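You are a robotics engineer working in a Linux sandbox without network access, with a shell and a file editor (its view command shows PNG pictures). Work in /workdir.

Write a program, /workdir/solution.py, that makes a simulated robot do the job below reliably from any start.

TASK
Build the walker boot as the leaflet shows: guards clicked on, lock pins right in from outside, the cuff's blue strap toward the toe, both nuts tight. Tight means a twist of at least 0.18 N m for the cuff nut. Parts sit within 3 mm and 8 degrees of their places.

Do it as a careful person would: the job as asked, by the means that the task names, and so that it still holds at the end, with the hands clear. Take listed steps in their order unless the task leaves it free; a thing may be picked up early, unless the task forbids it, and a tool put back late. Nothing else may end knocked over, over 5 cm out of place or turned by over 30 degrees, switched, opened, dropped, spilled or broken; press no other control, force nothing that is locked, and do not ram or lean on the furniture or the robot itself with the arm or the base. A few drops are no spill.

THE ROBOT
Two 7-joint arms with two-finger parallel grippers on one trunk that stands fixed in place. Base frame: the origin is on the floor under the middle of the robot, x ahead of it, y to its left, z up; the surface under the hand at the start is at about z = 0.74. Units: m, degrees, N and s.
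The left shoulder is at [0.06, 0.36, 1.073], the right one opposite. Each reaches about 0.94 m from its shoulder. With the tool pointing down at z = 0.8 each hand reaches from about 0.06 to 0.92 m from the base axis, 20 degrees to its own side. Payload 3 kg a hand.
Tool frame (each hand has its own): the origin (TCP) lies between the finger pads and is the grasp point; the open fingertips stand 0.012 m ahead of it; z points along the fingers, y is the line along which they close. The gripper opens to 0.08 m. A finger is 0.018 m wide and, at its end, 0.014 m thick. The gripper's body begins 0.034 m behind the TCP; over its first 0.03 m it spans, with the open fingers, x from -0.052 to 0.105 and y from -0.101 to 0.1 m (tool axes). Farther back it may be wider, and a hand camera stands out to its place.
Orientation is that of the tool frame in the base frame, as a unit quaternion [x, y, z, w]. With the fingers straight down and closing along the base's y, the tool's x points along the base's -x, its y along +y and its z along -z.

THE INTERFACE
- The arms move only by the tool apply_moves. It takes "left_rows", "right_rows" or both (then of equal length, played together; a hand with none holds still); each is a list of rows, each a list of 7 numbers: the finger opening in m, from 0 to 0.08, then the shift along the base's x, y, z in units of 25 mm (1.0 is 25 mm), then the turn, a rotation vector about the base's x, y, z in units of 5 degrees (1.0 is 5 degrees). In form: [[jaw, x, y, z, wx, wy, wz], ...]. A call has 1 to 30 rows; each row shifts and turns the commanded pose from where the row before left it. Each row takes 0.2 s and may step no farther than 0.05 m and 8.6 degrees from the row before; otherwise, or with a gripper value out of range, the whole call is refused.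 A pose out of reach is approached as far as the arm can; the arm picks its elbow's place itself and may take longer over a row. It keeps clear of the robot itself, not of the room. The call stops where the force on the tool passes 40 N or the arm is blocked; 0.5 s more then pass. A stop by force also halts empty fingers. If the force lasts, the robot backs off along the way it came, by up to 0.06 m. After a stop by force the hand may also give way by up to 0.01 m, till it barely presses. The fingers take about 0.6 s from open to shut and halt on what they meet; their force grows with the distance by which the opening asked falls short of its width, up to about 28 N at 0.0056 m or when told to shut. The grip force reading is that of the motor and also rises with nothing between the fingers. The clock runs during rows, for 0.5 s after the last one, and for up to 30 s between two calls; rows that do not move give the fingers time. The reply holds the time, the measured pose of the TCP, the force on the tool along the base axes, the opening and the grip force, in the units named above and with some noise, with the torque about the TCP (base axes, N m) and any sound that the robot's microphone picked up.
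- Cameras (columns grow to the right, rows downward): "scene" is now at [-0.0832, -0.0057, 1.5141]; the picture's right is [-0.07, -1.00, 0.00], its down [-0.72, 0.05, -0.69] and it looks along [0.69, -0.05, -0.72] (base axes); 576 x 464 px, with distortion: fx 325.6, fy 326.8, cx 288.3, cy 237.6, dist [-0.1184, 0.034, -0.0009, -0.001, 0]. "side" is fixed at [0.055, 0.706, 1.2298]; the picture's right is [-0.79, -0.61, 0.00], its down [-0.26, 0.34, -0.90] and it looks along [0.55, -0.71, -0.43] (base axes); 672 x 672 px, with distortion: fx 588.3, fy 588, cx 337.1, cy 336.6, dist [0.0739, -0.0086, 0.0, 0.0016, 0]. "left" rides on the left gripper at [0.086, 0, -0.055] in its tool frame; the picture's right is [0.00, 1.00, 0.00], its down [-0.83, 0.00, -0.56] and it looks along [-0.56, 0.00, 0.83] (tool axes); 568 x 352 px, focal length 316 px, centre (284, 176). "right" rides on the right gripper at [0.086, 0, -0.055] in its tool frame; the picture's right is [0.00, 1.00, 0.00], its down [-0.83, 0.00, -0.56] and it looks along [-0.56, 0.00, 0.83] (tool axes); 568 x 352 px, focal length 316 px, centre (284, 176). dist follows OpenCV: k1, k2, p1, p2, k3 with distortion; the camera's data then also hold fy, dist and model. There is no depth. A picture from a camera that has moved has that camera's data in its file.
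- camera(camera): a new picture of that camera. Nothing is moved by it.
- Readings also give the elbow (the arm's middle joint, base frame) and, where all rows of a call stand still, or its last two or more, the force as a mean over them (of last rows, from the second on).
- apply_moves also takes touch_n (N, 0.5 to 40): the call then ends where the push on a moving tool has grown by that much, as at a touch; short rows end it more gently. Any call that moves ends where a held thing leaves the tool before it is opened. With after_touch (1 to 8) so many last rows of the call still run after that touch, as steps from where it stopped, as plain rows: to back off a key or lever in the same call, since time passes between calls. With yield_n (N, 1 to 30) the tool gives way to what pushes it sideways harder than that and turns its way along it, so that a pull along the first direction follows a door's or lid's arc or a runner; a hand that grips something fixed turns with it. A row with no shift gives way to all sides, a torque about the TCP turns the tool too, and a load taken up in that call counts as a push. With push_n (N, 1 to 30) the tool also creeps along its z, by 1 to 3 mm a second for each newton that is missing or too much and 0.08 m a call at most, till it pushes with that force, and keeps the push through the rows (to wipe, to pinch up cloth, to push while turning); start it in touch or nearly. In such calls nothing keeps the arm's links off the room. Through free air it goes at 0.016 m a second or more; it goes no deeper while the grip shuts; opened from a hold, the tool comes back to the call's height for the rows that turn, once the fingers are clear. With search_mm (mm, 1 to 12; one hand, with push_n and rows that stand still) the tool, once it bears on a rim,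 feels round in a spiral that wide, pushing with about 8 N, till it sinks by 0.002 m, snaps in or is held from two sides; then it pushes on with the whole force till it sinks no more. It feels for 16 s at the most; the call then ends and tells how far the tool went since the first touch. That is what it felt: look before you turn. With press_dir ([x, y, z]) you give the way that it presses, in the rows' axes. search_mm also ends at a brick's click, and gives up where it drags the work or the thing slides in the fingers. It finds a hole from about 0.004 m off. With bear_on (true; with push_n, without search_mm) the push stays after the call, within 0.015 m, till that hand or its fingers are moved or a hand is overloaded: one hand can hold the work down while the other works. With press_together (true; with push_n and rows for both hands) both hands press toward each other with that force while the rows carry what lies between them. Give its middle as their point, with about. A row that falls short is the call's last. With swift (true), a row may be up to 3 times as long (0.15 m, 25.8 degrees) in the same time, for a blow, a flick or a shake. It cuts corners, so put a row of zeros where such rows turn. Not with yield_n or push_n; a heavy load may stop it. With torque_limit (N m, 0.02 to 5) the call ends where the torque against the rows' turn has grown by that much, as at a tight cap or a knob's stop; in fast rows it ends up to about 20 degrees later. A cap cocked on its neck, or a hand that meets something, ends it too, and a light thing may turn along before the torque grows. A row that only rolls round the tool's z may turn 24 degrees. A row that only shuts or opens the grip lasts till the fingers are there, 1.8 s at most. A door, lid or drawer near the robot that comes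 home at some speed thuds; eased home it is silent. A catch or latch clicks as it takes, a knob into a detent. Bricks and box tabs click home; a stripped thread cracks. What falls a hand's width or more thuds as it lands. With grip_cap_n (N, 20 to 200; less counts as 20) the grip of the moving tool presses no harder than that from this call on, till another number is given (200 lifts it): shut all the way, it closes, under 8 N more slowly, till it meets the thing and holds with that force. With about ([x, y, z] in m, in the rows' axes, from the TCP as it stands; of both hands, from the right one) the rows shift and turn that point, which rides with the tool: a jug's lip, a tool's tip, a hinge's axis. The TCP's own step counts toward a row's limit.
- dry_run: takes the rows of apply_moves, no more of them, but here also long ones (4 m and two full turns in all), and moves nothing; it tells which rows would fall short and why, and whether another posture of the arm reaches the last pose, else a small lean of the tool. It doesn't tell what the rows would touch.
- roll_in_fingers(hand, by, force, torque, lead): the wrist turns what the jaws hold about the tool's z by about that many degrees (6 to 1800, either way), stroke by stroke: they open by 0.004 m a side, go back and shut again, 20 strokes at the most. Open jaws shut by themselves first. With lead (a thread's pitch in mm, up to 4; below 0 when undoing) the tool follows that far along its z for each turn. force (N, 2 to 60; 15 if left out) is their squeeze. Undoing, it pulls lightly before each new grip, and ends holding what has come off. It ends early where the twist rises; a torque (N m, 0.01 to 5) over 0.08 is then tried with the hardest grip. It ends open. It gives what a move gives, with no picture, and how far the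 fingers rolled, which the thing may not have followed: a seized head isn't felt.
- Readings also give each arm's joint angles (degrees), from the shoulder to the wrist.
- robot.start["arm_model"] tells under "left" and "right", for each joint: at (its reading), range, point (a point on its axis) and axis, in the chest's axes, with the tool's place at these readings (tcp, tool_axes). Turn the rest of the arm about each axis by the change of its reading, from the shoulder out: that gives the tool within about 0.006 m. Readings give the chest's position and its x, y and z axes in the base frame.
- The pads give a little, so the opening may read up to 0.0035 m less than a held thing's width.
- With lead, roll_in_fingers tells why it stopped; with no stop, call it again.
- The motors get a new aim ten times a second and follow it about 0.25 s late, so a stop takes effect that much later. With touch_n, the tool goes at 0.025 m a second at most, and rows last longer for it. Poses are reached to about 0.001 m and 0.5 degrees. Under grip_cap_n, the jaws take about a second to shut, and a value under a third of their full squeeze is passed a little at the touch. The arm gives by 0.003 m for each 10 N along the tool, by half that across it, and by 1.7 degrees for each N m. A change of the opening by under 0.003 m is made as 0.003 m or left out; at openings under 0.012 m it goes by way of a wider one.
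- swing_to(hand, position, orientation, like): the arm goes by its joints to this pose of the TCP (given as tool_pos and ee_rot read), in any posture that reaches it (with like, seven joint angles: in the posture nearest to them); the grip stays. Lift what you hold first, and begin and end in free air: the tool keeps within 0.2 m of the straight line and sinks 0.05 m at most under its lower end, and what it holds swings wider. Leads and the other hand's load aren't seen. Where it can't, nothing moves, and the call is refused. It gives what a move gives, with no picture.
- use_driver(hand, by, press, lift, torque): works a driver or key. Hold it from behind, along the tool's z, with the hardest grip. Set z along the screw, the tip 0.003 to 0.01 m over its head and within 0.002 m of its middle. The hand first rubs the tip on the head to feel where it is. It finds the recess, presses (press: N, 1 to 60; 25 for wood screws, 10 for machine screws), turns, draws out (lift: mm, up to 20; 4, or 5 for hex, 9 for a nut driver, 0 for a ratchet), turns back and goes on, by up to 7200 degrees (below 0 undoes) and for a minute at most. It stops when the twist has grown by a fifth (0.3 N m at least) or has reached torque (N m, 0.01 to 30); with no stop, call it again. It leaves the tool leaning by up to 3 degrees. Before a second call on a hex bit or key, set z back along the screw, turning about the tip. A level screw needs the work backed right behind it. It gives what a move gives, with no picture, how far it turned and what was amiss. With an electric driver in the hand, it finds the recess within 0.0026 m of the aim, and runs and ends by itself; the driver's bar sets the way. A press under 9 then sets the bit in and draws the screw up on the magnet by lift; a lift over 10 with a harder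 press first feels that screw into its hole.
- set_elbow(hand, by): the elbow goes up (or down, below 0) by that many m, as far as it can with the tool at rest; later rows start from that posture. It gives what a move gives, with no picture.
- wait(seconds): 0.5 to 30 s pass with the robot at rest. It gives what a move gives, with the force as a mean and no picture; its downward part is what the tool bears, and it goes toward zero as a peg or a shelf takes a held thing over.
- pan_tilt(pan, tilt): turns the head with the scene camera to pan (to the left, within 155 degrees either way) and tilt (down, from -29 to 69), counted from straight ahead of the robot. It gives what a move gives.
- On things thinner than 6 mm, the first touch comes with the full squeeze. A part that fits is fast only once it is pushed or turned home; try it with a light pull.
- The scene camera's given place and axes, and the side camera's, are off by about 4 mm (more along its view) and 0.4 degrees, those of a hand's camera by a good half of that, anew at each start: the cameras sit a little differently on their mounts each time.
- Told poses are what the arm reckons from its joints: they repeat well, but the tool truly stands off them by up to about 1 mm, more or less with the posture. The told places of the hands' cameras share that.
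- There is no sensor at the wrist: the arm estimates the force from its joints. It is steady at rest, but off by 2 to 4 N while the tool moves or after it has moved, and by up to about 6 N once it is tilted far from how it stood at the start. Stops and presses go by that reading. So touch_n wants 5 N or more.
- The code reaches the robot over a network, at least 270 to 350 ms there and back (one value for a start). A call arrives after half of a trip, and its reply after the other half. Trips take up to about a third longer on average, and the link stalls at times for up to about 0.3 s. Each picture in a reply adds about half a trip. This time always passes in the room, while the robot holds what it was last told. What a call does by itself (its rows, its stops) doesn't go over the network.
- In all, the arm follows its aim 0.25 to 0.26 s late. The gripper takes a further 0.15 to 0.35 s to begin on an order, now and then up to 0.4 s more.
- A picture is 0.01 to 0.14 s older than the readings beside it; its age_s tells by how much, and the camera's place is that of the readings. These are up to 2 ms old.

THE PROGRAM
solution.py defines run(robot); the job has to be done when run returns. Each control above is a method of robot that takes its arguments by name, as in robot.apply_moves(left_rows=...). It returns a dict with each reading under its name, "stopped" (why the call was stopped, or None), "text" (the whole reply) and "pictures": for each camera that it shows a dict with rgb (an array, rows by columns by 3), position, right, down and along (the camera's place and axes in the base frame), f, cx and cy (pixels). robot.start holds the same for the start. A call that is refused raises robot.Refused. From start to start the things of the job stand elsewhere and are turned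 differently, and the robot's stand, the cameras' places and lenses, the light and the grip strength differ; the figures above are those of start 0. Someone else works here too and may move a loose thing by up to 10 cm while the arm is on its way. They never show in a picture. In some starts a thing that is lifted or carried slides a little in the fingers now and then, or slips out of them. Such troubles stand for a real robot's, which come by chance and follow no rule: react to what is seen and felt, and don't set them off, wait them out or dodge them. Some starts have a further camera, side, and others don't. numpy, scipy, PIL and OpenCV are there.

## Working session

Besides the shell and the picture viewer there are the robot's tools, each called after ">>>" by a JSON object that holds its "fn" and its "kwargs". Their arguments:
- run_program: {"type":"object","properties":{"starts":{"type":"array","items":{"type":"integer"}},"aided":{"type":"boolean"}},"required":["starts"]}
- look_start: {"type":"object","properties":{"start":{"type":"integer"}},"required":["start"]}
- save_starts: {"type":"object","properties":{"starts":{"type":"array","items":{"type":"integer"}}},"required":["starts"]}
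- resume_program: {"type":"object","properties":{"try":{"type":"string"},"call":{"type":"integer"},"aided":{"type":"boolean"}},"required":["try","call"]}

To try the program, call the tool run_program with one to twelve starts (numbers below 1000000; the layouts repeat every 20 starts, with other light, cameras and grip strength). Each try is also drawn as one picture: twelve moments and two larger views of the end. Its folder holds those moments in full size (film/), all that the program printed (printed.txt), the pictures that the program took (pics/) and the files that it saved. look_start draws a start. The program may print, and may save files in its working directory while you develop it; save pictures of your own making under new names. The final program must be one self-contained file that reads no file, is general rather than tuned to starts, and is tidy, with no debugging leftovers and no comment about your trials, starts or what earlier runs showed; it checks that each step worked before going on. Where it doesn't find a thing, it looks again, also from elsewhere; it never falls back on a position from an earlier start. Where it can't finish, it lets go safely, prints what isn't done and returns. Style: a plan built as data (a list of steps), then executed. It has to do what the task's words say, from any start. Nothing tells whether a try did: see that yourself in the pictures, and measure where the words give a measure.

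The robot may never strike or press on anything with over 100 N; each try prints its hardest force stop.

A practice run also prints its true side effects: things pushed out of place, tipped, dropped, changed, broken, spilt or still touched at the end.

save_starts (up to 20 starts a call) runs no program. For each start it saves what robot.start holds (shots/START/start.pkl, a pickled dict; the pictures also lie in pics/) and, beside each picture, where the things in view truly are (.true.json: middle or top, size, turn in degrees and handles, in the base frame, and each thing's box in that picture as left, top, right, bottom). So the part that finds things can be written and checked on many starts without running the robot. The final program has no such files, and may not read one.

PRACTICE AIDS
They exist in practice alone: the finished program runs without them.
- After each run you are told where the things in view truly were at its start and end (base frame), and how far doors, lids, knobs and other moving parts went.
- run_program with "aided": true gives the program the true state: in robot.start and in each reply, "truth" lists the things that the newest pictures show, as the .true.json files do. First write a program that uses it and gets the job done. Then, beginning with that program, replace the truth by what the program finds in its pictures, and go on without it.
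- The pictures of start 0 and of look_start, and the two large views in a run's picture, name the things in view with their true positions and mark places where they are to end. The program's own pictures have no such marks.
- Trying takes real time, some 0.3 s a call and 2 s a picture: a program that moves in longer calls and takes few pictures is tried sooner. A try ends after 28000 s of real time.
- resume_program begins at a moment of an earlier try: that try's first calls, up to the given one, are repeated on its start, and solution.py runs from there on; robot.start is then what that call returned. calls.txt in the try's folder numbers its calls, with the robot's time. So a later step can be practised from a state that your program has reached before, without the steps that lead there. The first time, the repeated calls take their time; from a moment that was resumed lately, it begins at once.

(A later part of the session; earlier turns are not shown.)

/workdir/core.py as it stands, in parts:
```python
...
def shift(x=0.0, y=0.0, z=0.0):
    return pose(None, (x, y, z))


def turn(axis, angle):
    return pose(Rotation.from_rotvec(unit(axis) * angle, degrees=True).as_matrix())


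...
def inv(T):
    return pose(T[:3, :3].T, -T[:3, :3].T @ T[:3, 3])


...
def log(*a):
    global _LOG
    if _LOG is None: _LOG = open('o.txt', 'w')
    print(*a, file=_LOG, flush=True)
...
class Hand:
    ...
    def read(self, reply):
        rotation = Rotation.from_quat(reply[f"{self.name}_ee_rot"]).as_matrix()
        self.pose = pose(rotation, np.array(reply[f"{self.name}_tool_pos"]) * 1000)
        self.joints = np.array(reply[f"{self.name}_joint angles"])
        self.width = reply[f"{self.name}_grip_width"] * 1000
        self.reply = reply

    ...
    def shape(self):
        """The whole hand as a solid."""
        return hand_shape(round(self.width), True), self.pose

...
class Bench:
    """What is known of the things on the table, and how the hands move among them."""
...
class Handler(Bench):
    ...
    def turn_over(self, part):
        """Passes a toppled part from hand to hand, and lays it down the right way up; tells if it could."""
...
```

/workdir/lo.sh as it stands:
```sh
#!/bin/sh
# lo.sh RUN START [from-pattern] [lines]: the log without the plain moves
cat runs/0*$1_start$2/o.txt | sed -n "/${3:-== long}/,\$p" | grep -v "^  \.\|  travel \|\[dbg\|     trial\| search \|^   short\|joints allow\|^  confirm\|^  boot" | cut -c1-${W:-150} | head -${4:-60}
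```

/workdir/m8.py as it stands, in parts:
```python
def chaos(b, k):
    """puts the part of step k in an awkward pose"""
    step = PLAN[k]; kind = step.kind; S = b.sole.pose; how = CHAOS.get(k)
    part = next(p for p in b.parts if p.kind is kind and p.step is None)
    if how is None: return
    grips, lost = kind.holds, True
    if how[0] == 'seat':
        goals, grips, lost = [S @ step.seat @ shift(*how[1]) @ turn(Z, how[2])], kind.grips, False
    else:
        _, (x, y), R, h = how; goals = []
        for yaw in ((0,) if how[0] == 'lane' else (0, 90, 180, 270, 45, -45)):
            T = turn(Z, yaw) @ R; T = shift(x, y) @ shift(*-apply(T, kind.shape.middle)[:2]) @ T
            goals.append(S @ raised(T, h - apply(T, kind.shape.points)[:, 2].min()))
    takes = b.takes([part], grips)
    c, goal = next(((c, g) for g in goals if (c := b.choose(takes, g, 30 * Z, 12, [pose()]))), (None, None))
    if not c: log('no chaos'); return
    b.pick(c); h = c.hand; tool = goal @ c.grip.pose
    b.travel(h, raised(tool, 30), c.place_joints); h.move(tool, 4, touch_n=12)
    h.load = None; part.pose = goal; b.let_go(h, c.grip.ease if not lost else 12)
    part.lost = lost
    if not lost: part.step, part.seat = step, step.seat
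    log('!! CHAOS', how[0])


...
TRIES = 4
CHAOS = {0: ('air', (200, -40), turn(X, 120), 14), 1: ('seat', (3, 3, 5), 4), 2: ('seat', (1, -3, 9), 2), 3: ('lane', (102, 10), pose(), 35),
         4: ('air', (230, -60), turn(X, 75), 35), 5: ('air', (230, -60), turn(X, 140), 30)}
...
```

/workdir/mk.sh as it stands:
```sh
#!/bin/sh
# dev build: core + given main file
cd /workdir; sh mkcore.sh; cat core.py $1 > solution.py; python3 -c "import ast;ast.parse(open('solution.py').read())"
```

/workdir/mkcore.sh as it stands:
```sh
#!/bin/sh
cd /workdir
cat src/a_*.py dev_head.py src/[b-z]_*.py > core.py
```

```bash
cd /workdir && W=175 sh lo.sh 36 43 "== long" 140 | grep -v "TOUCH\|^## "
```

```text
== long wedge
no chaos
  choose long wedge: right grip 14 twin [0. 0. 0.] cost 1.77 q [  1.   8.  -0. 145.  -1.  27.  -2.] [ 24.  33.   3. 106.  -2.  40.  25.]
  measure held [0.77, 0.66] [103, 231] [ 0.78  0.08 -0.19 -0.05 -0.07  0.01]
  spiral 0.6
  inspect long wedge off [0.68 0.33 0.65] share [0.77, 0.8, 0.7, 0.77] [(207, 167), (240, 183)] colour 0.97
== cushion
  choose cushion: right grip 1 twin [0. 0. 0.] cost 1.75 q [  9.  31.   1. 106.  -2.  43.   7.] [  25.   23.    5.  125.   -3.   33. -154.]
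!! CHAOS seat
  inspect cushion off [3.69 4.66 5.9 ] share [0.81, 0.91, 0.91, 0.91] [(194, 172), (158, 152)] colour 1.00
  inspect cushion off [3.47 4.61 6.59] share [0.85, 0.85, 0.52, 0.85] [(185, 157), (184, 161)] colour 1.00
  inspect cushion off [-0.13  0.81  0.47] share [0.9, 0.9, 0.74, 0.89] [(0, 0), (175, 162)] colour 1.00
== middle wedge
  choose middle wedge: right grip 0 twin [0. 0. 0.] cost 0.58 q [-12.  14.  -2. 137.   1.  30. -99.] [23. 37.  2. 96. -2. 46. 22.]
!! CHAOS seat
  inspect middle wedge off [1.43 4.79 4.6 ] share [0.88, 0.5, 0.48, 0.55] [(0, 0), (229, 207)] colour 1.00
  inspect middle wedge off [2.15 5.06 4.03] share [0.83, 0.53, 0.35, 0.83] [(246, 202), (267, 226)] colour 0.99
  inspect middle wedge off [0.08 0.42 0.64] share [0.91, 0.91, 0.91, 0.91] [(0, 0), (255, 237)] colour 0.98
== short wedge
  choose short wedge: right grip 0 twin [0. 0. 0.] cost 0.47 q [ 10.  14.   2. 136.  -2.  31.   9.] [ 16.  24.   2. 122.  -2.  34.  17.]
!! CHAOS lane
  examine short wedge 0.91 (611.5,-176.0,740.1) yaw -88.3 tilt 0.6
  dragged -10 10 60
  examine short wedge 0.82 (605.9,-166.8,739.5) yaw -49.2 tilt 0.4
  dragged 0 0 15
  examine short wedge 0.81 (605.9,-165.2,739.9) yaw -34.6 tilt 0.7
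  choose short wedge: right grip 14 twin [0. 0. 0.] cost 1.84 q [ 16.  22.   2. 123.  -0.  35. -37.] [23. 36.  2. 98. -2. 46. 24.]
  measure held [0.91, 0.8] [134, 90] [ 0.73 -0.02 -0.16  0.39  0.49 -0.04]
  inspect short wedge off [0.18 0.79 1.16] share [0.85, 0.86, 0.85, 0.85] [(191, 146), (185, 178)] colour 0.94
== heel guard
no chaos
  choose heel guard: right grip 0 twin [0. 0. 0.] cost 0.64 q [ -3.  24.  -0. 114.   1.  42. -98.] [ 22.  46.   2.  81.  -2.  53. -68.]
  measure held [0.83, 0.77] [99, 153] [-0.34 -0.3   0.25  0.25 -0.04 -0.19]
  inspect heel guard off [1.35 0.44 0.11] share [0.89, 0.88, 0.89, 0.88] [(199, 167), (176, 170)] colour 0.86
  inspect heel guard off [0.06 0.46 0.24] share [0.89, 0.9, 0.89, 0.89] [(0, 0), (188, 171)] colour 0.76
== toe guard
no chaos
  choose toe guard: right grip 1 twin [0. 0. 0.] cost 0.56 q [ -2.  34.  -0. 103.  -0.  43. -96.] [ 29.  14.   5. 140.  -3.  26. -55.]
  measure held [0.94, 0.75] [104, 148] [-0.3   0.27 -0.01 -0.28  0.17  0.04]
  inspect toe guard off [1.08 0.4  0.4 ] share [0.85, 0.85, 0.85, 0.85] [(234, 185), (215, 199)] colour 1.00
  inspect toe guard off [-0.02  0.4   0.13] share [0.92, 0.92, 0.92, 0.92] [(235, 213), (200, 191)] colour 1.00
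```

```bash
cd /workdir && python3 - <<'EOF'
s=open('/workdir/m8.py').read()
s=s.replace("    grips, lost = kind.holds, True\n","""    grips, lost = kind.holds, True
    if how[0] == 'flip':
        m = shift(*(kind.shape.middle if not kind.flat else (0, 0, 5.15))); part.pose = part.pose @ m @ turn(Y, 180) @ inv(m)
        c = Bench.confirm; Bench.confirm = lambda *a: None
        try: log('!! CHAOS flip', b.turn_over(part))
        finally: Bench.confirm = c
        return
""")
s=s[:s.index("CHAOS = {")]+"""CHAOS = {0: ('flip',), 4: ('air', (230, -40), turn(X, 70), 95), 5: ('flip',)}
STATE, FIRST, LAST = '/workdir/runs/035_start43/state_0.pkl', 0, 6
"""
open('/workdir/m8.py','w').write(s)
EOF
sh mk.sh m8.py
```

```text
(no output)
```

>>> {"fn": "resume_program", "kwargs": {"try": "035_start43", "call": 62}}

```text
start 43: the program ran to its end; ended at 1276 s after 457 calls; force stops 0; side effects: none; picture: runs/037_start43/film.png
truly, at the start (base frame, m): boot sole middle [0.594, -0.077, 0.773], turned -88.0 degrees; long heel wedge middle [0.554, -0.353, 0.755], turned -86.0 degrees; middle heel wedge middle [0.549, -0.48, 0.755], turned -6.0 degrees; short heel wedge middle [0.558, -0.262, 0.753], turned -86.0 degrees; forefoot cushion middle [0.689, -0.251, 0.753], turned -86.0 degrees; calf cuff middle [0.746, 0.312, 0.77], turned 72.0 degrees; boot upright middle [0.535, 0.326, 0.764], turned -50.0 degrees; lock pin middle [0.495, 0.192, 0.757], turned -107.0 degrees; boot upright middle [0.601, 0.307, 0.764], turned -50.0 degrees; lock pin middle [0.561, 0.173, 0.757], turned -107.0 degrees; toe guard middle [0.737, -0.388, 0.761], turned -86.0 degrees; heel guard middle [0.66, -0.393, 0.768], turned -86.0 degrees; cuff nut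 middle [0.646, 0.177, 0.757], turned 163.0 degrees; cuff nut middle [0.699, 0.161, 0.757], turned 163.0 degrees; boot left board middle [0.625, 0.262, 0.75], turned -107.0 degrees; boot right board middle [0.631, -0.347, 0.744], turned -86.0 degrees
truly, at the end (base frame, m): boot sole middle [0.595, -0.077, 0.773], turned -87.0 degrees; long heel wedge middle [0.673, -0.073, 0.775], turned -88.0 degrees; middle heel wedge middle [0.68, -0.073, 0.786], turned -88.0 degrees; short heel wedge middle [0.682, -0.073, 0.795], turned -88.0 degrees; forefoot cushion middle [0.546, -0.079, 0.773], turned -87.0 degrees; calf cuff middle [0.746, 0.312, 0.77], turned 72.0 degrees; boot upright middle [0.535, 0.326, 0.764], turned -50.0 degrees; lock pin middle [0.495, 0.192, 0.757], turned -107.0 degrees; boot upright middle [0.601, 0.307, 0.764], turned -50.0 degrees; lock pin middle [0.561, 0.173, 0.757], turned -107.0 degrees; toe guard middle [0.477, -0.082, 0.781], turned -87.0 degrees; heel guard middle [0.719, -0.071, 0.788], turned -87.0 degrees; cuff nut middle [0.646, 0.177, 0.757], turned 163.0 degrees; cuff nut middle [0.699, 0.161, 0.757], turned 163.0 degrees
```

```bash
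cd /workdir && W=190 sh lo.sh 37 43 "== long" 140 | grep -v "^## "
```

```text
== long wedge
  handover 5.3 right angle 180 (487.5,-13.0,936.6) yaw 0.0 tilt 90.0 [ 13.  19.   6. 136. 107.  81.  13.] [ 10.  12.   3. 142. 101.  84.  16.]
   221 left apply [8] {'touch_n': 12} [579.4  52.  757.6] off [0. 0. 0.] F [-0.5, 1.2, -0.1] w 55.6 TOUCH 8 
!! CHAOS flip True
  examine long wedge 0.71 (620.8,53.6,754.7) yaw 92.2 tilt 179.8
  choose long wedge: right grip 14 twin [0. 0. 0.] cost 1.77 q [ -2.   8.  -1. 145.   0.  27.  -5.] [ 24.  33.   3. 106.  -2.  40.  25.]
  choose long wedge: right grip 15 twin [0. 0. 0.] cost 1.87 q [ -1.  18.  -0. 130.   0.  32.  -4.] [  23.   33.    4.  106.   -3.   40. -154.]
  choose long wedge: right grip 14 twin [0. 0. 0.] cost 1.82 q [  2.  11.  -1. 142.   0.  28.  59.] [ 24.  33.   3. 106.  -2.  40.  25.]
  choose long wedge: right grip 14 twin [0. 0. 0.] cost 2.92 q [  1.  17.  -0. 132.   0.  31. -62.] [ 24.  33.   3. 106.  -2.  40.  25.]
  choose long wedge: right grip 15 twin [0. 0. 0.] cost 2.95 q [  2.  15.  -0. 134.   0.  31. -61.] [  23.   33.    4.  106.   -3.   40. -154.]
  choose long wedge: right grip 16 twin [0. 0. 0.] cost 2.73 q [ -8.  10.  -1. 143.  27.  26. -96.] [ 25.  30.   1. 115. -13.  24.  36.]
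  handover 6.0 left angle 180 (495.2,13.0,938.7) yaw 180.0 tilt 90.0 [ 13.  20.   6. 135. 107.  80.   3.] [ 10.  12.   3. 142. 101.  84.   6.]
  examine long wedge 0.89 (622.2,53.9,739.7) yaw -87.7 tilt 0.2
  choose long wedge: right grip 14 twin [0. 0. 0.] cost 2.00 q [ 36.  35.   3. 103.  -2.  43.  38.] [ 24.  33.   3. 106.  -2.  40.  25.]
  measure held [0.76, 0.67] [102, 231] [ 0.51  0.1  -0.68  0.02 -0.23 -0.02]
  inspect long wedge off [0.73 0.28 0.77] share [0.81, 0.81, 0.81, 0.81] [(202, 169), (240, 194)] colour 0.97
== cushion
  choose cushion: right grip 1 twin [  0.   0. 180.] cost 1.71 q [  9.  31.   1. 106.  -2.  43.   7.] [ 27.  22.   3. 125.  -2.  32.  29.]
  measure held [0.78, 0.68] [96, 73] [ 0.39  0.07  0.21 -0.04 -0.33  0.09]
  inspect cushion off [0.64 0.73 0.41] share [0.92, 0.93, 0.67, 0.92] [(187, 172), (161, 155)] colour 1.00
== middle wedge
  choose middle wedge: right grip 0 twin [0. 0. 0.] cost 0.60 q [-12.  14.  -2. 137.   1.  30. -99.] [23. 38.  2. 96. -2. 46. 24.]
  measure held [0.75, 0.7] [188, 169] [ 0.34 -0.02 -0.84  0.21  0.17  0.01]
  inspect middle wedge off [0.34 0.27 1.12] share [0.79, 0.8, 0.8, 0.8] [(233, 177), (229, 196)] colour 0.96
== short wedge
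  choose short wedge: right grip 0 twin [0. 0. 0.] cost 0.58 q [ 10.  14.   2. 136.  -2.  31.   9.] [23. 38.  2. 95. -2. 47. 23.]
  measure held [0.83, 0.72] [154, 115] [ 0.9   0.04 -0.63 -0.28 -0.18  0.17]
  inspect short wedge off [0.43 0.1  1.43] share [0.89, 0.87, 0.88, 0.88] [(187, 153), (184, 177)] colour 0.97
== heel guard
  choose heel guard: right grip 8 twin [0. 0. 0.] cost 4.13 q [  8.  26.  -2. 113. -32.  47. -65.] [  15.    1.    1.  153. -131.   53.   61.]
!! CHAOS air
  examine heel guard 0.93 (557.8,-296.6,799.5) yaw -79.8 tilt 89.8
  choose heel guard: right grip 0 twin [0. 0. 0.] cost 0.69 q [  7.  32.   1. 102.  -1.  47. -84.] [ 22.  46.   2.  81.  -2.  53. -68.]
  choose heel guard: right grip 0 twin [0. 0. 0.] cost 0.64 q [  7.  24.   1. 114.  -1.  42. -84.] [ 22.  46.   2.  81.  -2.  53. -68.]
  choose heel guard: right grip 0 twin [0. 0. 0.] cost 0.82 q [ 34.  38.   3.  92.  -3.  50. -54.] [ 22.  46.   2.  81.  -2.  53. -68.]
  choose heel guard: right grip 0 twin [0. 0. 0.] cost 0.76 q [ 36.  29.   4. 108.  -3.  43.   8.] [ 22.  46.   2.  81.  -2.  53. -68.]
  choose heel guard: right grip 0 twin [0. 0. 0.] cost 0.78 q [  36.   31.    5.  105.   -4.   45. -110.] [ 22.  46.   2.  81.  -2.  53. -68.]
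  choose heel guard: right grip 0 twin [0. 0. 0.] cost 0.64 q [  3.  24.   1. 115.  -0.  42. -89.] [ 22.  46.   2.  81.  -2.  53. -68.]
  choose heel guard: right grip 0 twin [0. 0. 0.] cost 0.68 q [  6.  31.   1. 103.  -1.  46. -25.] [ 22.  46.   2.  81.  -2.  53. -68.]
  choose heel guard: right grip 0 twin [0. 0. 0.] cost 0.82 q [  38.   34.    5.  100.   -4.   47. -108.] [ 22.  46.   2.  81.  -2.  53. -68.]
  handover 8.0 right angle 90 (448.4,-51.9,899.5) yaw -30.2 tilt 51.1 [ 18.  20.   6. 125.  63.  58. -12.] [ 18.  15.   4. 126.  60.  62. -53.]
  examine heel guard 0.95 (530.2,79.6,740.0) yaw -145.6 tilt 0.2
  choose heel guard: right grip 0 twin [0. 0. 0.] cost 1.00 q [ 36.  29.   4. 108.  -2.  43.   6.] [ 22.  46.   2.  81.  -2.  53. -68.]
  measure held [0.8, 0.76] [102, 165] [ 0.19 -0.25 -0.48  0.19 -0.29  0.86]
  inspect heel guard off [1.39 0.51 0.41] share [0.88, 0.88, 0.88, 0.88] [(198, 164), (182, 175)] colour 0.92
   866 right apply [24] {'touch_n': 28} [720.5 -71.3 820.4] off [0. 0. 0.] F [-1.9, -0.3, 4.0] w 48.0 TOUCH 23 {'heard': 'snap'}
  inspect heel guard off [0.12 0.5  0.25] share [0.91, 0.91, 0.91, 0.9] [(0, 0), (188, 175)] colour 0.77
== toe guard
  handover 4.3 right angle 180 (528.7,-18.0,872.1) yaw 0.0 tilt 90.0 [ 13.  27.   7. 129. 106.  80. -77.] [  7.  27.   5. 137. 100.  85.  36.]
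!! CHAOS flip True
  examine toe guard 0.90 (564.5,88.3,766.1) yaw 151.6 tilt 179.9
  choose toe guard: right grip 1 twin [0. 0. 0.] cost 0.45 q [  7.  11.   2. 140.  -1.  29. -83.] [ 29.  14.   5. 140.  -3.  26. -56.]
  choose toe guard: right grip 1 twin [0. 0. 0.] cost 0.46 q [  7.  17.   1. 131.  -1.  33. -84.] [ 29.  14.   5. 140.  -3.  26. -56.]
  choose toe guard: right grip 1 twin [0. 0. 0.] cost 0.48 q [  7.  22.   1. 121.  -1.  36. -84.] [ 29.  14.   5. 140.  -3.  26. -56.]
  choose toe guard: right grip 1 twin [0. 0. 0.] cost 0.45 q [  3.  11.   1. 140.  -0.  29. -89.] [ 29.  14.   5. 140.  -3.  26. -56.]
  choose toe guard: right grip 1 twin [0. 0. 0.] cost 0.46 q [  3.  16.   1. 131.  -0.  32. -89.] [ 29.  14.   5. 140.  -3.  26. -56.]
  choose toe guard: right grip 1 twin [0. 0. 0.] cost 0.52 q [  7.  29.   1. 111.  -1.  41. -84.] [ 29.  14.   5. 140.  -3.  26. -56.]
  choose toe guard: right grip 1 twin [0. 0. 0.] cost 0.45 q [ 10.  12.   1. 138.  -0.  30. -22.] [ 29.  14.   5. 140.  -3.  26. -56.]
  choose toe guard: right grip 1 twin [0. 0. 0.] cost 0.49 q [   5.   12.    2.  138.   -1.   30. -145.] [ 29.  14.   5. 140.  -3.  26. -56.]
  handover 4.2 left angle 180 (446.8,218.0,850.2) yaw 180.0 tilt 90.0 [-11.  20.   2. 147.  81.  91. -97.] [ 26.  35.  10. 121. 120.  72. -32.]
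  examine toe guard 0.94 (563.8,89.1,740.3) yaw -26.7 tilt 0.1
  choose toe guard: left grip 0 twin [0. 0. 0.] cost 1.04 q [ 30.  23.   3. 122.  -2.  35.   8.] [ 42.  28.   6. 117.  -4.  35. -37.]
  measure held [0.9, 0.84] [102, 131] [ 0.16 -0.16  0.18  0.19  0.33 -0.1 ]
  inspect toe guard off [1.11 0.55 0.47] share [0.91, 0.91, 0.91, 0.91] [(215, 197), (216, 199)] colour 1.00
   1256 left apply [24] {'touch_n': 28} [477.5 -82.8 806.1] off [0. 0. 0.] F [1.5, -0.4, 5.2] w 63.1 TOUCH 19 {'heard': 'snap'}
  inspect toe guard off [0.06 0.44 0.57] share [0.86, 0.86, 0.86, 0.86] [(246, 214), (8, 8)] colour 1.00
```

```bash
cd /workdir && ls && cp -r src src_ctx6 && wc -l src/* && cat mk.sh mkcore.sh m5.py && cat src/k_plan.py
```

```text
chk.py
core.py
dbg
dev_head.py
dry.py
dry2.py
ed.py
ev.py
ex1.py
ex2.py
ex3.py
ex4.py
ex5.py
g1.pkl
g1.py
g2.pkl
g2.py
geofit.py
hv.py
lib0.py
lo.sh
m1.py
m2.py
m3.py
m4.py
m5.py
m6.py
m7.py
m8.py
mk.sh
mkcore.sh
models_p.py
mont.py
pics
rect.py
runs
sh.py
shots
solution.py
src
src_ctx3
src_ctx5a
start0
t1.py
t10.py
t11.py
t12.py
t2.py
t3.py
t4.py
t5.py
t6.py
t7.py
t8.py
t9.py
tr.py
tr2.py
tro.py
v
   114 src/a_base.py
   168 src/b_shape.py
   100 src/c_models.py
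   312 src/d_vision.py
    89 src/e_arm.py
   147 src/f_hand.py
   152 src/g_parts.py
   386 src/h_bench.py
   289 src/i_handle.py
   280 src/j_build.py
    22 src/k_plan.py
  2059 total
#!/bin/sh
# dev build: core + given main file
cd /workdir; sh mkcore.sh; cat core.py $1 > solution.py; python3 -c "import ast;ast.parse(open('solution.py').read())"
#!/bin/sh
cd /workdir
cat src/a_*.py dev_head.py src/[b-z]_*.py > core.py


def run(robot):
    robot = Spy(robot)
    b = Builder(robot)
    k = -1
    try:
        b.persist('survey', lambda _: b.survey())
        for k, step in list(enumerate(PLAN))[:LAST]:
            checkpoint(b, k)
            log('==', step.name)
            b.persist(step.name, lambda attempt: b.do(step, attempt))
        checkpoint(b, k + 1)
    except Exception as e:
        import traceback
        log(traceback.format_exc()); print('END at', k, repr(e)[:100])
        checkpoint(b, 'end')
        return
    for h in b.hands: b.park(h)
LAST = 13
# ---------------------------------------------------------------- the plan

def pin_seat(side):
    return shift(side * (TOWER_X + TOWER_WIDTH / 2), TOWER_Y, PIN_Z) @ turn(Z, 90 + 90 * side)


ON_KEY, ON_PEGS, STARTED, ON_THREAD = (9, 12, 15), (5, 3, 5.5), (16, 5, 10), (8.6, 4, 7.5)
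PLAN = [
    Step("long wedge", LONG_WEDGE, shift(0, 94, BED), Builder.lay, 3.5, 35, ON_KEY),
    Step("cushion", CUSHION, shift(0, -49, BED), Builder.lay, 3.5, 35, ON_KEY),
    Step("middle wedge", MIDDLE_WEDGE, shift(0, 94, BED + 11), Builder.lay, 3.5, 35, ON_KEY),
    Step("short wedge", SHORT_WEDGE, shift(0, 94, BED + 22), Builder.lay, 3.5, 30, ON_KEY),
    Step("heel guard", HEEL_GUARD, shift(0, HEEL_Y, BED), Builder.set_on_pegs, 8, 25, ON_PEGS, Builder.click_guard),
    Step("toe guard", TOE_GUARD, shift(0, TOE_Y, BED), Builder.set_on_pegs, 8, 25, ON_PEGS, Builder.click_guard),
    Step("right upright", UPRIGHT, shift(TOWER_X, TOWER_Y, BED), Builder.slide_down, 38, 52),
    Step("left upright", UPRIGHT, shift(-TOWER_X, TOWER_Y, BED), Builder.slide_down, 38, 52),
    Step("left lock pin", PIN, pin_seat(-1), Builder.start_pin, 23, 34, STARTED, Builder.press_pin, -X),
    Step("right lock pin", PIN, pin_seat(1), Builder.start_pin, 23, 34, STARTED, Builder.press_pin, X),
    Step("cuff", CUFF, shift(0, TOWER_Y, 148), Builder.slide_down, 18, 68),
    Step("right nut", NUT, shift(TOWER_X, TOWER_Y, 193), Builder.start_nut, 13, 26, ON_THREAD, Builder.tighten),
    Step("left nut", NUT, shift(-TOWER_X, TOWER_Y, 193), Builder.start_nut, 13, 26, ON_THREAD, Builder.tighten),
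]
```

```bash
cd /workdir && cat src/j_build.py
```

```text
# ---------------------------------------------------------------- building

TRIES = 12  # for each step
HOME = (1.6, 2.2, 4.0)  # how far a part may be seen to stand out of its seat, aside and tilted
PITCH, TWIST, FIRM_TWIST = 1.0, 0.23, 0.28  # of the nuts, in mm and N m


@dataclass(eq=False)
class Step:
    """One part to put on the boot. `way` leads out of its seat; it begins to engage at `rim` and waits at `hover`."""
    name: str
    kind: Kind
    seat: np.ndarray
    insert: object
    rim: float
    hover: float
    play: tuple = HOME  # how far off it may stand till it is secured or eased in
    secure: object = None
    way: np.ndarray = field(default_factory=lambda: Z)


class Builder(Handler):
    """Puts the parts on the boot."""

    def persist(self, name, action):
        """Tries something till it works; after any trouble it is taken up from how things then stand."""
        for attempt in range(TRIES):
            try:
                if attempt:
                    self.recover()
                return action(attempt)
            except (Trouble, self.robot.Refused) as trouble:
                print(f"{name}: {trouble}"[:120])
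                log('!! TROUBLE', trouble)  #DBG
        raise Hopeless(f"the {name} kept failing")

    def recover(self):
        """Takes the hands out of the work, and puts back what they hold."""
        for hand in self.hands:
            if not hand.load and hand.jaw < 80:
                hand.set_jaw(hand.width + 6)
                hand.move(backed(hand.aim, 40), 8)
                hand.set_jaw(80)
        for hand in self.hands:
            if hand.load:
                if hand.way_out is not None:
                    hand.move(shift(*hand.way_out) @ hand.aim, 4)
                    hand.way_out = None
                part = hand.load
                on_boot = gap(part.pose, self.sole.pose)[0] < 150 and part.pose[2, 3] > TABLE + BED - 5
                self.park(hand.other)
                self.put_down(hand, [part.pose] * (not on_boot) + self.free_places(part.kind, part.pose))
        for hand in self.hands:
            self.park(hand)

    def do(self, step, attempt):
        """Carries out a step, and checks it."""
        self.find_lost()
        part = self.in_seat(step)
        if part and attempt % 4 == 3 and step.kind not in (PIN, NUT):
            part.step, part.seat, part = None, None, None
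        part = part or self.place(step)
        self.check(part, step.play)
        if step.secure or (part.off > HOME).any():
            (step.secure or Builder.ease_in)(self, part)
            self.check(part, HOME)

    def in_seat(self, step):
        """The part of this step, if it is on the boot or has fallen close to its seat."""
        for part, turned in product(self.parts, step.kind.alike):
            if (part.kind is step.kind and part.step is None
                    and (np.abs(self.offset(part.pose, step, step.seat @ turned)) < step.play).all()):
                part.step, part.seat = step, step.seat @ turned
        return next((part for part in self.parts if part.step is step), None)

    def place(self, step):
        """Fetches a part, puts it into its seat and lets go."""
        entry = self.sole.pose[:3, :3] @ step.way * step.hover
        choice = self.fetch(step.kind, self.sole.pose @ step.seat, entry)
        hand, part, seat = choice.hand, choice.part, step.seat @ choice.twin
        try:
            self.present(hand, step, seat, choice.place_joints)
            hand.way_out = entry
            step.insert(self, hand, step, seat)
        except Trouble:
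            # A part that slips out of the fingers just before its seat may well have fallen into it.
            if not part.lost or gap(part.pose, self.sole.pose @ seat)[0] > step.hover + 15:
                raise
        part.pose, part.lost = hand.pose @ hand.hold, False
        hand.load, hand.way_out, part.step, part.seat = None, None, step, seat
        self.let_go(hand, hand.grip.ease)
        return part

    def check(self, part, limits):
        """Makes sure that a part stands within these limits of its seat; one that is far from it is loose again."""
        for look in (lambda: self.both_views(self.left), lambda: self.views_of(part)):
            seen = self.inspect(part, look())
            if seen and (part.off < limits).all():
                return
        if not (seen and (part.off < part.step.play).all()):
            part.step, part.seat, part.lost = None, None, not seen
        raise Trouble(f"the {part.kind.name} does not sit right")

    def tool_for(self, hand, seat, out=(0, 0, 0)):
        """The tool pose that has the held part in its seat, or that far out of it."""
        return self.sole.pose @ shift(*out) @ seat @ inv(hand.hold)

    def short_of(self, hand, seat):
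        """How the held part stands from its seat, in the sole's frame."""
        log('   short', (inv(self.sole.pose) @ hand.pose @ hand.hold - seat)[:3, 3])  #DBG
        return (inv(self.sole.pose) @ hand.pose @ hand.hold - seat)[:3, 3]

    def present(self, hand, step, seat, joints):
        """Holds the part before its seat, and measures both till they line up."""
        out = step.way * step.hover
        hover = self.tool_for(hand, seat, out)
        self.travel(hand, hover, joints)
        self.watch(hand.other, step.kind.shape, self.pose_of(hand.load), [hover, self.tool_for(hand, seat)],
                   [(hover @ hand.told_mount)[:3, 3]])
        for _ in range(4):
            self.measure(hand)
            tool, hover = self.tool_for(hand, seat), self.tool_for(hand, seat, out)
            if (np.isinf(crowding_at(tool, self.sole.pose[:3, :3] @ out, hand.grip, self.cloud(hand.load), -2))
                    or np.isinf(hand.arm.solve([tool, hover], hand.joints)[1]).any()):
                raise Trouble(f"the {step.kind.name} has to be gripped anew")
            if max(gap(hand.aim, hover)) < 2.5:
                return
            hand.go(hover, 5)

    def feel_in(self, hand, step, seat, preload):
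        """Brings the held part to bear on the rim of its seat, and circles till it sinks in."""
        across = frame((0, 0, 0), Y, step.way)[:3, :2]
        inside = step.way * (step.rim - preload)
        hand.go(self.tool_for(hand, seat, step.way * (step.rim + 4)), 8)
        hand.move(self.tool_for(hand, seat, inside), 1.2, touch_n=20)
        for radius in (0.6, 1.1, 1.6, 2.1, 2.6, None):
            if self.short_of(hand, seat) @ step.way < step.rim - preload + 1.5:
                return
            if radius:
                log('  spiral', radius)  #DBG
                offsets = circle(0, 0, radius, int(6 + 6 * radius)) @ across.T
                hand.follow([self.tool_for(hand, seat, inside + offset) for offset in (*offsets, offsets[0])])
        raise Trouble(f"the {step.kind.name} does not enter its seat")

    # ---- the ways of putting a part in

    def lay(self, hand, step, seat):
        if hand.grip.short:
            hand.go(self.tool_for(hand, seat, 15 * Z), 8)
            hand.go(self.tool_for(hand, seat, hand.grip.short * Z), 2)
        else:
            self.feel_in(hand, step, seat, 3.5)

    def set_on_pegs(self, hand, step, seat):
        self.feel_in(hand, step, seat, 3.5)

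    def slide_down(self, hand, step, seat):
        self.feel_in(hand, step, seat, 3.5)
        hand.move(self.tool_for(hand, seat, 4 * Z), 3, touch_n=20)
        hand.move(self.tool_for(hand, seat, -4 * Z), 1.2, touch_n=12)
        if self.short_of(hand, seat)[2] > 4:
            raise Trouble(f"the {step.kind.name} sticks on its way down")

    def start_pin(self, hand, step, seat):
        for short in (hand.grip.short + 3, 14.5):
            hand.go(self.tool_for(hand, seat, step.way * (step.rim + 3)), 4)
            hand.move(self.tool_for(hand, seat, step.way * hand.grip.short), 1.2, touch_n=12)
            self.measure(hand)
            if self.short_of(hand, seat) @ step.way < short:
                return
        raise Trouble("the lock pin does not enter its hole")

    def start_nut(self, hand, step, seat):
        self.feel_in(hand, step, seat, 3.5)
        hand.move(self.tool_for(hand, seat, Z), 1.2, touch_n=7)

    # ---- the ways of securing a part

    def ease_in(self, part):
        """Leads a flat part that lies on its key to its place, and circles with it till it drops."""
        if not self.inspect(part, self.views_of(part)) or (part.off < HOME).all():
            return
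        goal = raised(self.sole.pose @ part.seat, 0.8)
        start = laid_flat(part.pose, goal[2, 3])
        circles = [goal @ shift(x, y) @ turn(Z, k % 3 - 1)
                   for radius in (0.7, 1.4, 2.1) for k, (x, y) in enumerate(circle(0, 0, radius, 12))]
        self.drag(part, [start, *line(start, goal, 1, 1), *circles, goal])

    def click_guard(self, part):
        """Presses a guard down with a fingertip over each of its pegs."""
        x, y = PEGS[int(part.seat[1, 3] < 0)]
        top = BED + part.kind.shape.points[:, 2].max()
        hand, tool, joints = self.nearest([self.sole.pose @ frame((0, y, top + TIP), side * X, -Z) for side in SIDES])
        hand.jaw = 2 * x - FINGER
        self.travel(hand, raised(tool, 20), joints)
        for force in (28, 37):
            hand.go(raised(tool, 9), 6)
            hand.move(raised(tool, -force * 0.7), 1.2, touch_n=force)
            clicked = hand.reply.get("heard")
            if clicked:
                break
            log('  no click')  #DBG
        hand.go(raised(tool, 20), 6)
        hand.jaw = 80.0
        hand.go(backed(hand.aim, 40))
        if not clicked and part.off[0] > 0.7:
            raise Trouble(f"the {part.kind.name} does not click")

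    def poise(self, hand, reach):
        """Sets the shut fingertips on the pins' axis, that far out from the tower on the hand's side."""
        side, tools = -hand.side, []
        spot = np.array([side * (TOWER_X + TOWER_WIDTH / 2 + reach), TOWER_Y, PIN_Z])
        for roll, tilt, sign in product((0, -15, 15, -30, 30), (25, 32, 39, 46, 53), SIDES):
            tool = frame((0, 0, 0), sign * Y, turn(Y, side * tilt)[:3, :3] @ -Z)
            edge = shift(np.sign(tool[0, 0]) * side * PAD, 0, -TIP)
            tools.append(self.sole.pose @ shift(*spot) @ turn(X, roll) @ tool @ edge)
        inward = self.sole.pose[:3, 0] * hand.side
        postures, strains = hand.arm.solve(tools)
        cloud = self.cloud(*(p for p in self.parts if p.kind is PIN and p.step))
        home = reach - (PIN_HEAD if reach > PIN_HEAD - 2 else 0)
        way = [shift(*inward * home), pose(), *(shift(*(Z * height - inward * 20)) for height in (0, 30, 60, 100, 150))]
        costs = [strain + crowding([move @ tool for move in way], 0, cloud) if strain < AWKWARD else np.inf
                 for tool, strain in zip(tools, strains)]
        best = int(np.argmin(costs))
        log('  poise', hand.name, best, np.round(costs[best], 2), np.isfinite(costs).sum())  #DBG
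        if np.isinf(costs[best]):
            raise Hopeless(f"the {hand.name} hand can't get at the side of the boot")
        hand.jaw = 0.0
        self.travel(hand, shift(*inward * -20) @ tools[best], postures[best], right_of_way=False)
        hand.go(tools[best], 4)
        return inward

    def press_pin(self, part):
        """Squeezes a pin home between the fingertips of both hands."""
        pusher = self.left if part.step.way[0] < 0 else self.right
        pinned = sum(p.kind is PIN and p.step is not None for p in self.parts) == 2
        self.park(pusher.other)
        inward = {pusher: self.poise(pusher, PIN_HEAD + part.off[0] + 3),
                  pusher.other: self.poise(pusher.other, PIN_HEAD * pinned + 1)}
        show('poise', self.both_views(pusher), [])  #DBG

        def close_in(distance, rows, **options):
            paths = {hand: [shift(*inward[hand] * distance * (k + 1) / rows) @ hand.aim for k in range(rows)]
                     for hand in self.hands}
            pusher.call("apply_moves", {hand: path[-1] for hand, path in paths.items()},
                        **self.left.rows(paths[self.left]), **self.right.rows(paths[self.right]), **options)

        pusher.move(shift(*inward[pusher] * (part.off[0] + 3)) @ pusher.aim, 1.2, touch_n=12)
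        close_in(30, 25, touch_n=32)
        log('  span', [apply(inv(self.sole.pose), h.pose[:3, 3]) for h in self.hands])  #DBG
        show('pressed', self.both_views(pusher), [])  #DBG
        close_in(-20, 6)
        for hand in self.hands:
            hand.go(backed(hand.aim, 60))
            hand.set_jaw(80)

    def tighten(self, part):
        """Runs a nut down its stud and turns it till it holds the twist."""
        seat = self.sole.pose @ part.seat
        hand, tool, joints = self.nearest([seat @ grip.pose for grip in NUT.grips])
        self.park(hand.other)
        hand.jaw = 40.0
        self.travel(hand, raised(tool, part.off[0] + 20), joints)
        hand.go(raised(tool, max(0.0, part.off[0]) + 1), 5)

        def holds(by, torque):
            height = max(hand.aim[2, 3], tool[2, 3] + 1)
            hand.go(pose(hand.aim[:3, :3], (*tool[:2, 3], height)))
            stop = hand.call("roll_in_fingers", {hand: None}, hand=hand.name, by=by, lead=PITCH, torque=torque)
            hand.jaw = hand.width
            return "twist" in (stop or "")

        tight = any(holds(1080, TWIST) for _ in range(5)) and any(holds(360, torque) for torque in (FIRM_TWIST, TWIST))
        hand.go(raised(hand.aim, 25), 5)
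        hand.jaw = 80.0
        hand.go(raised(hand.aim, 45))
        if not tight:
            raise Trouble("the nut does not get tight")
```

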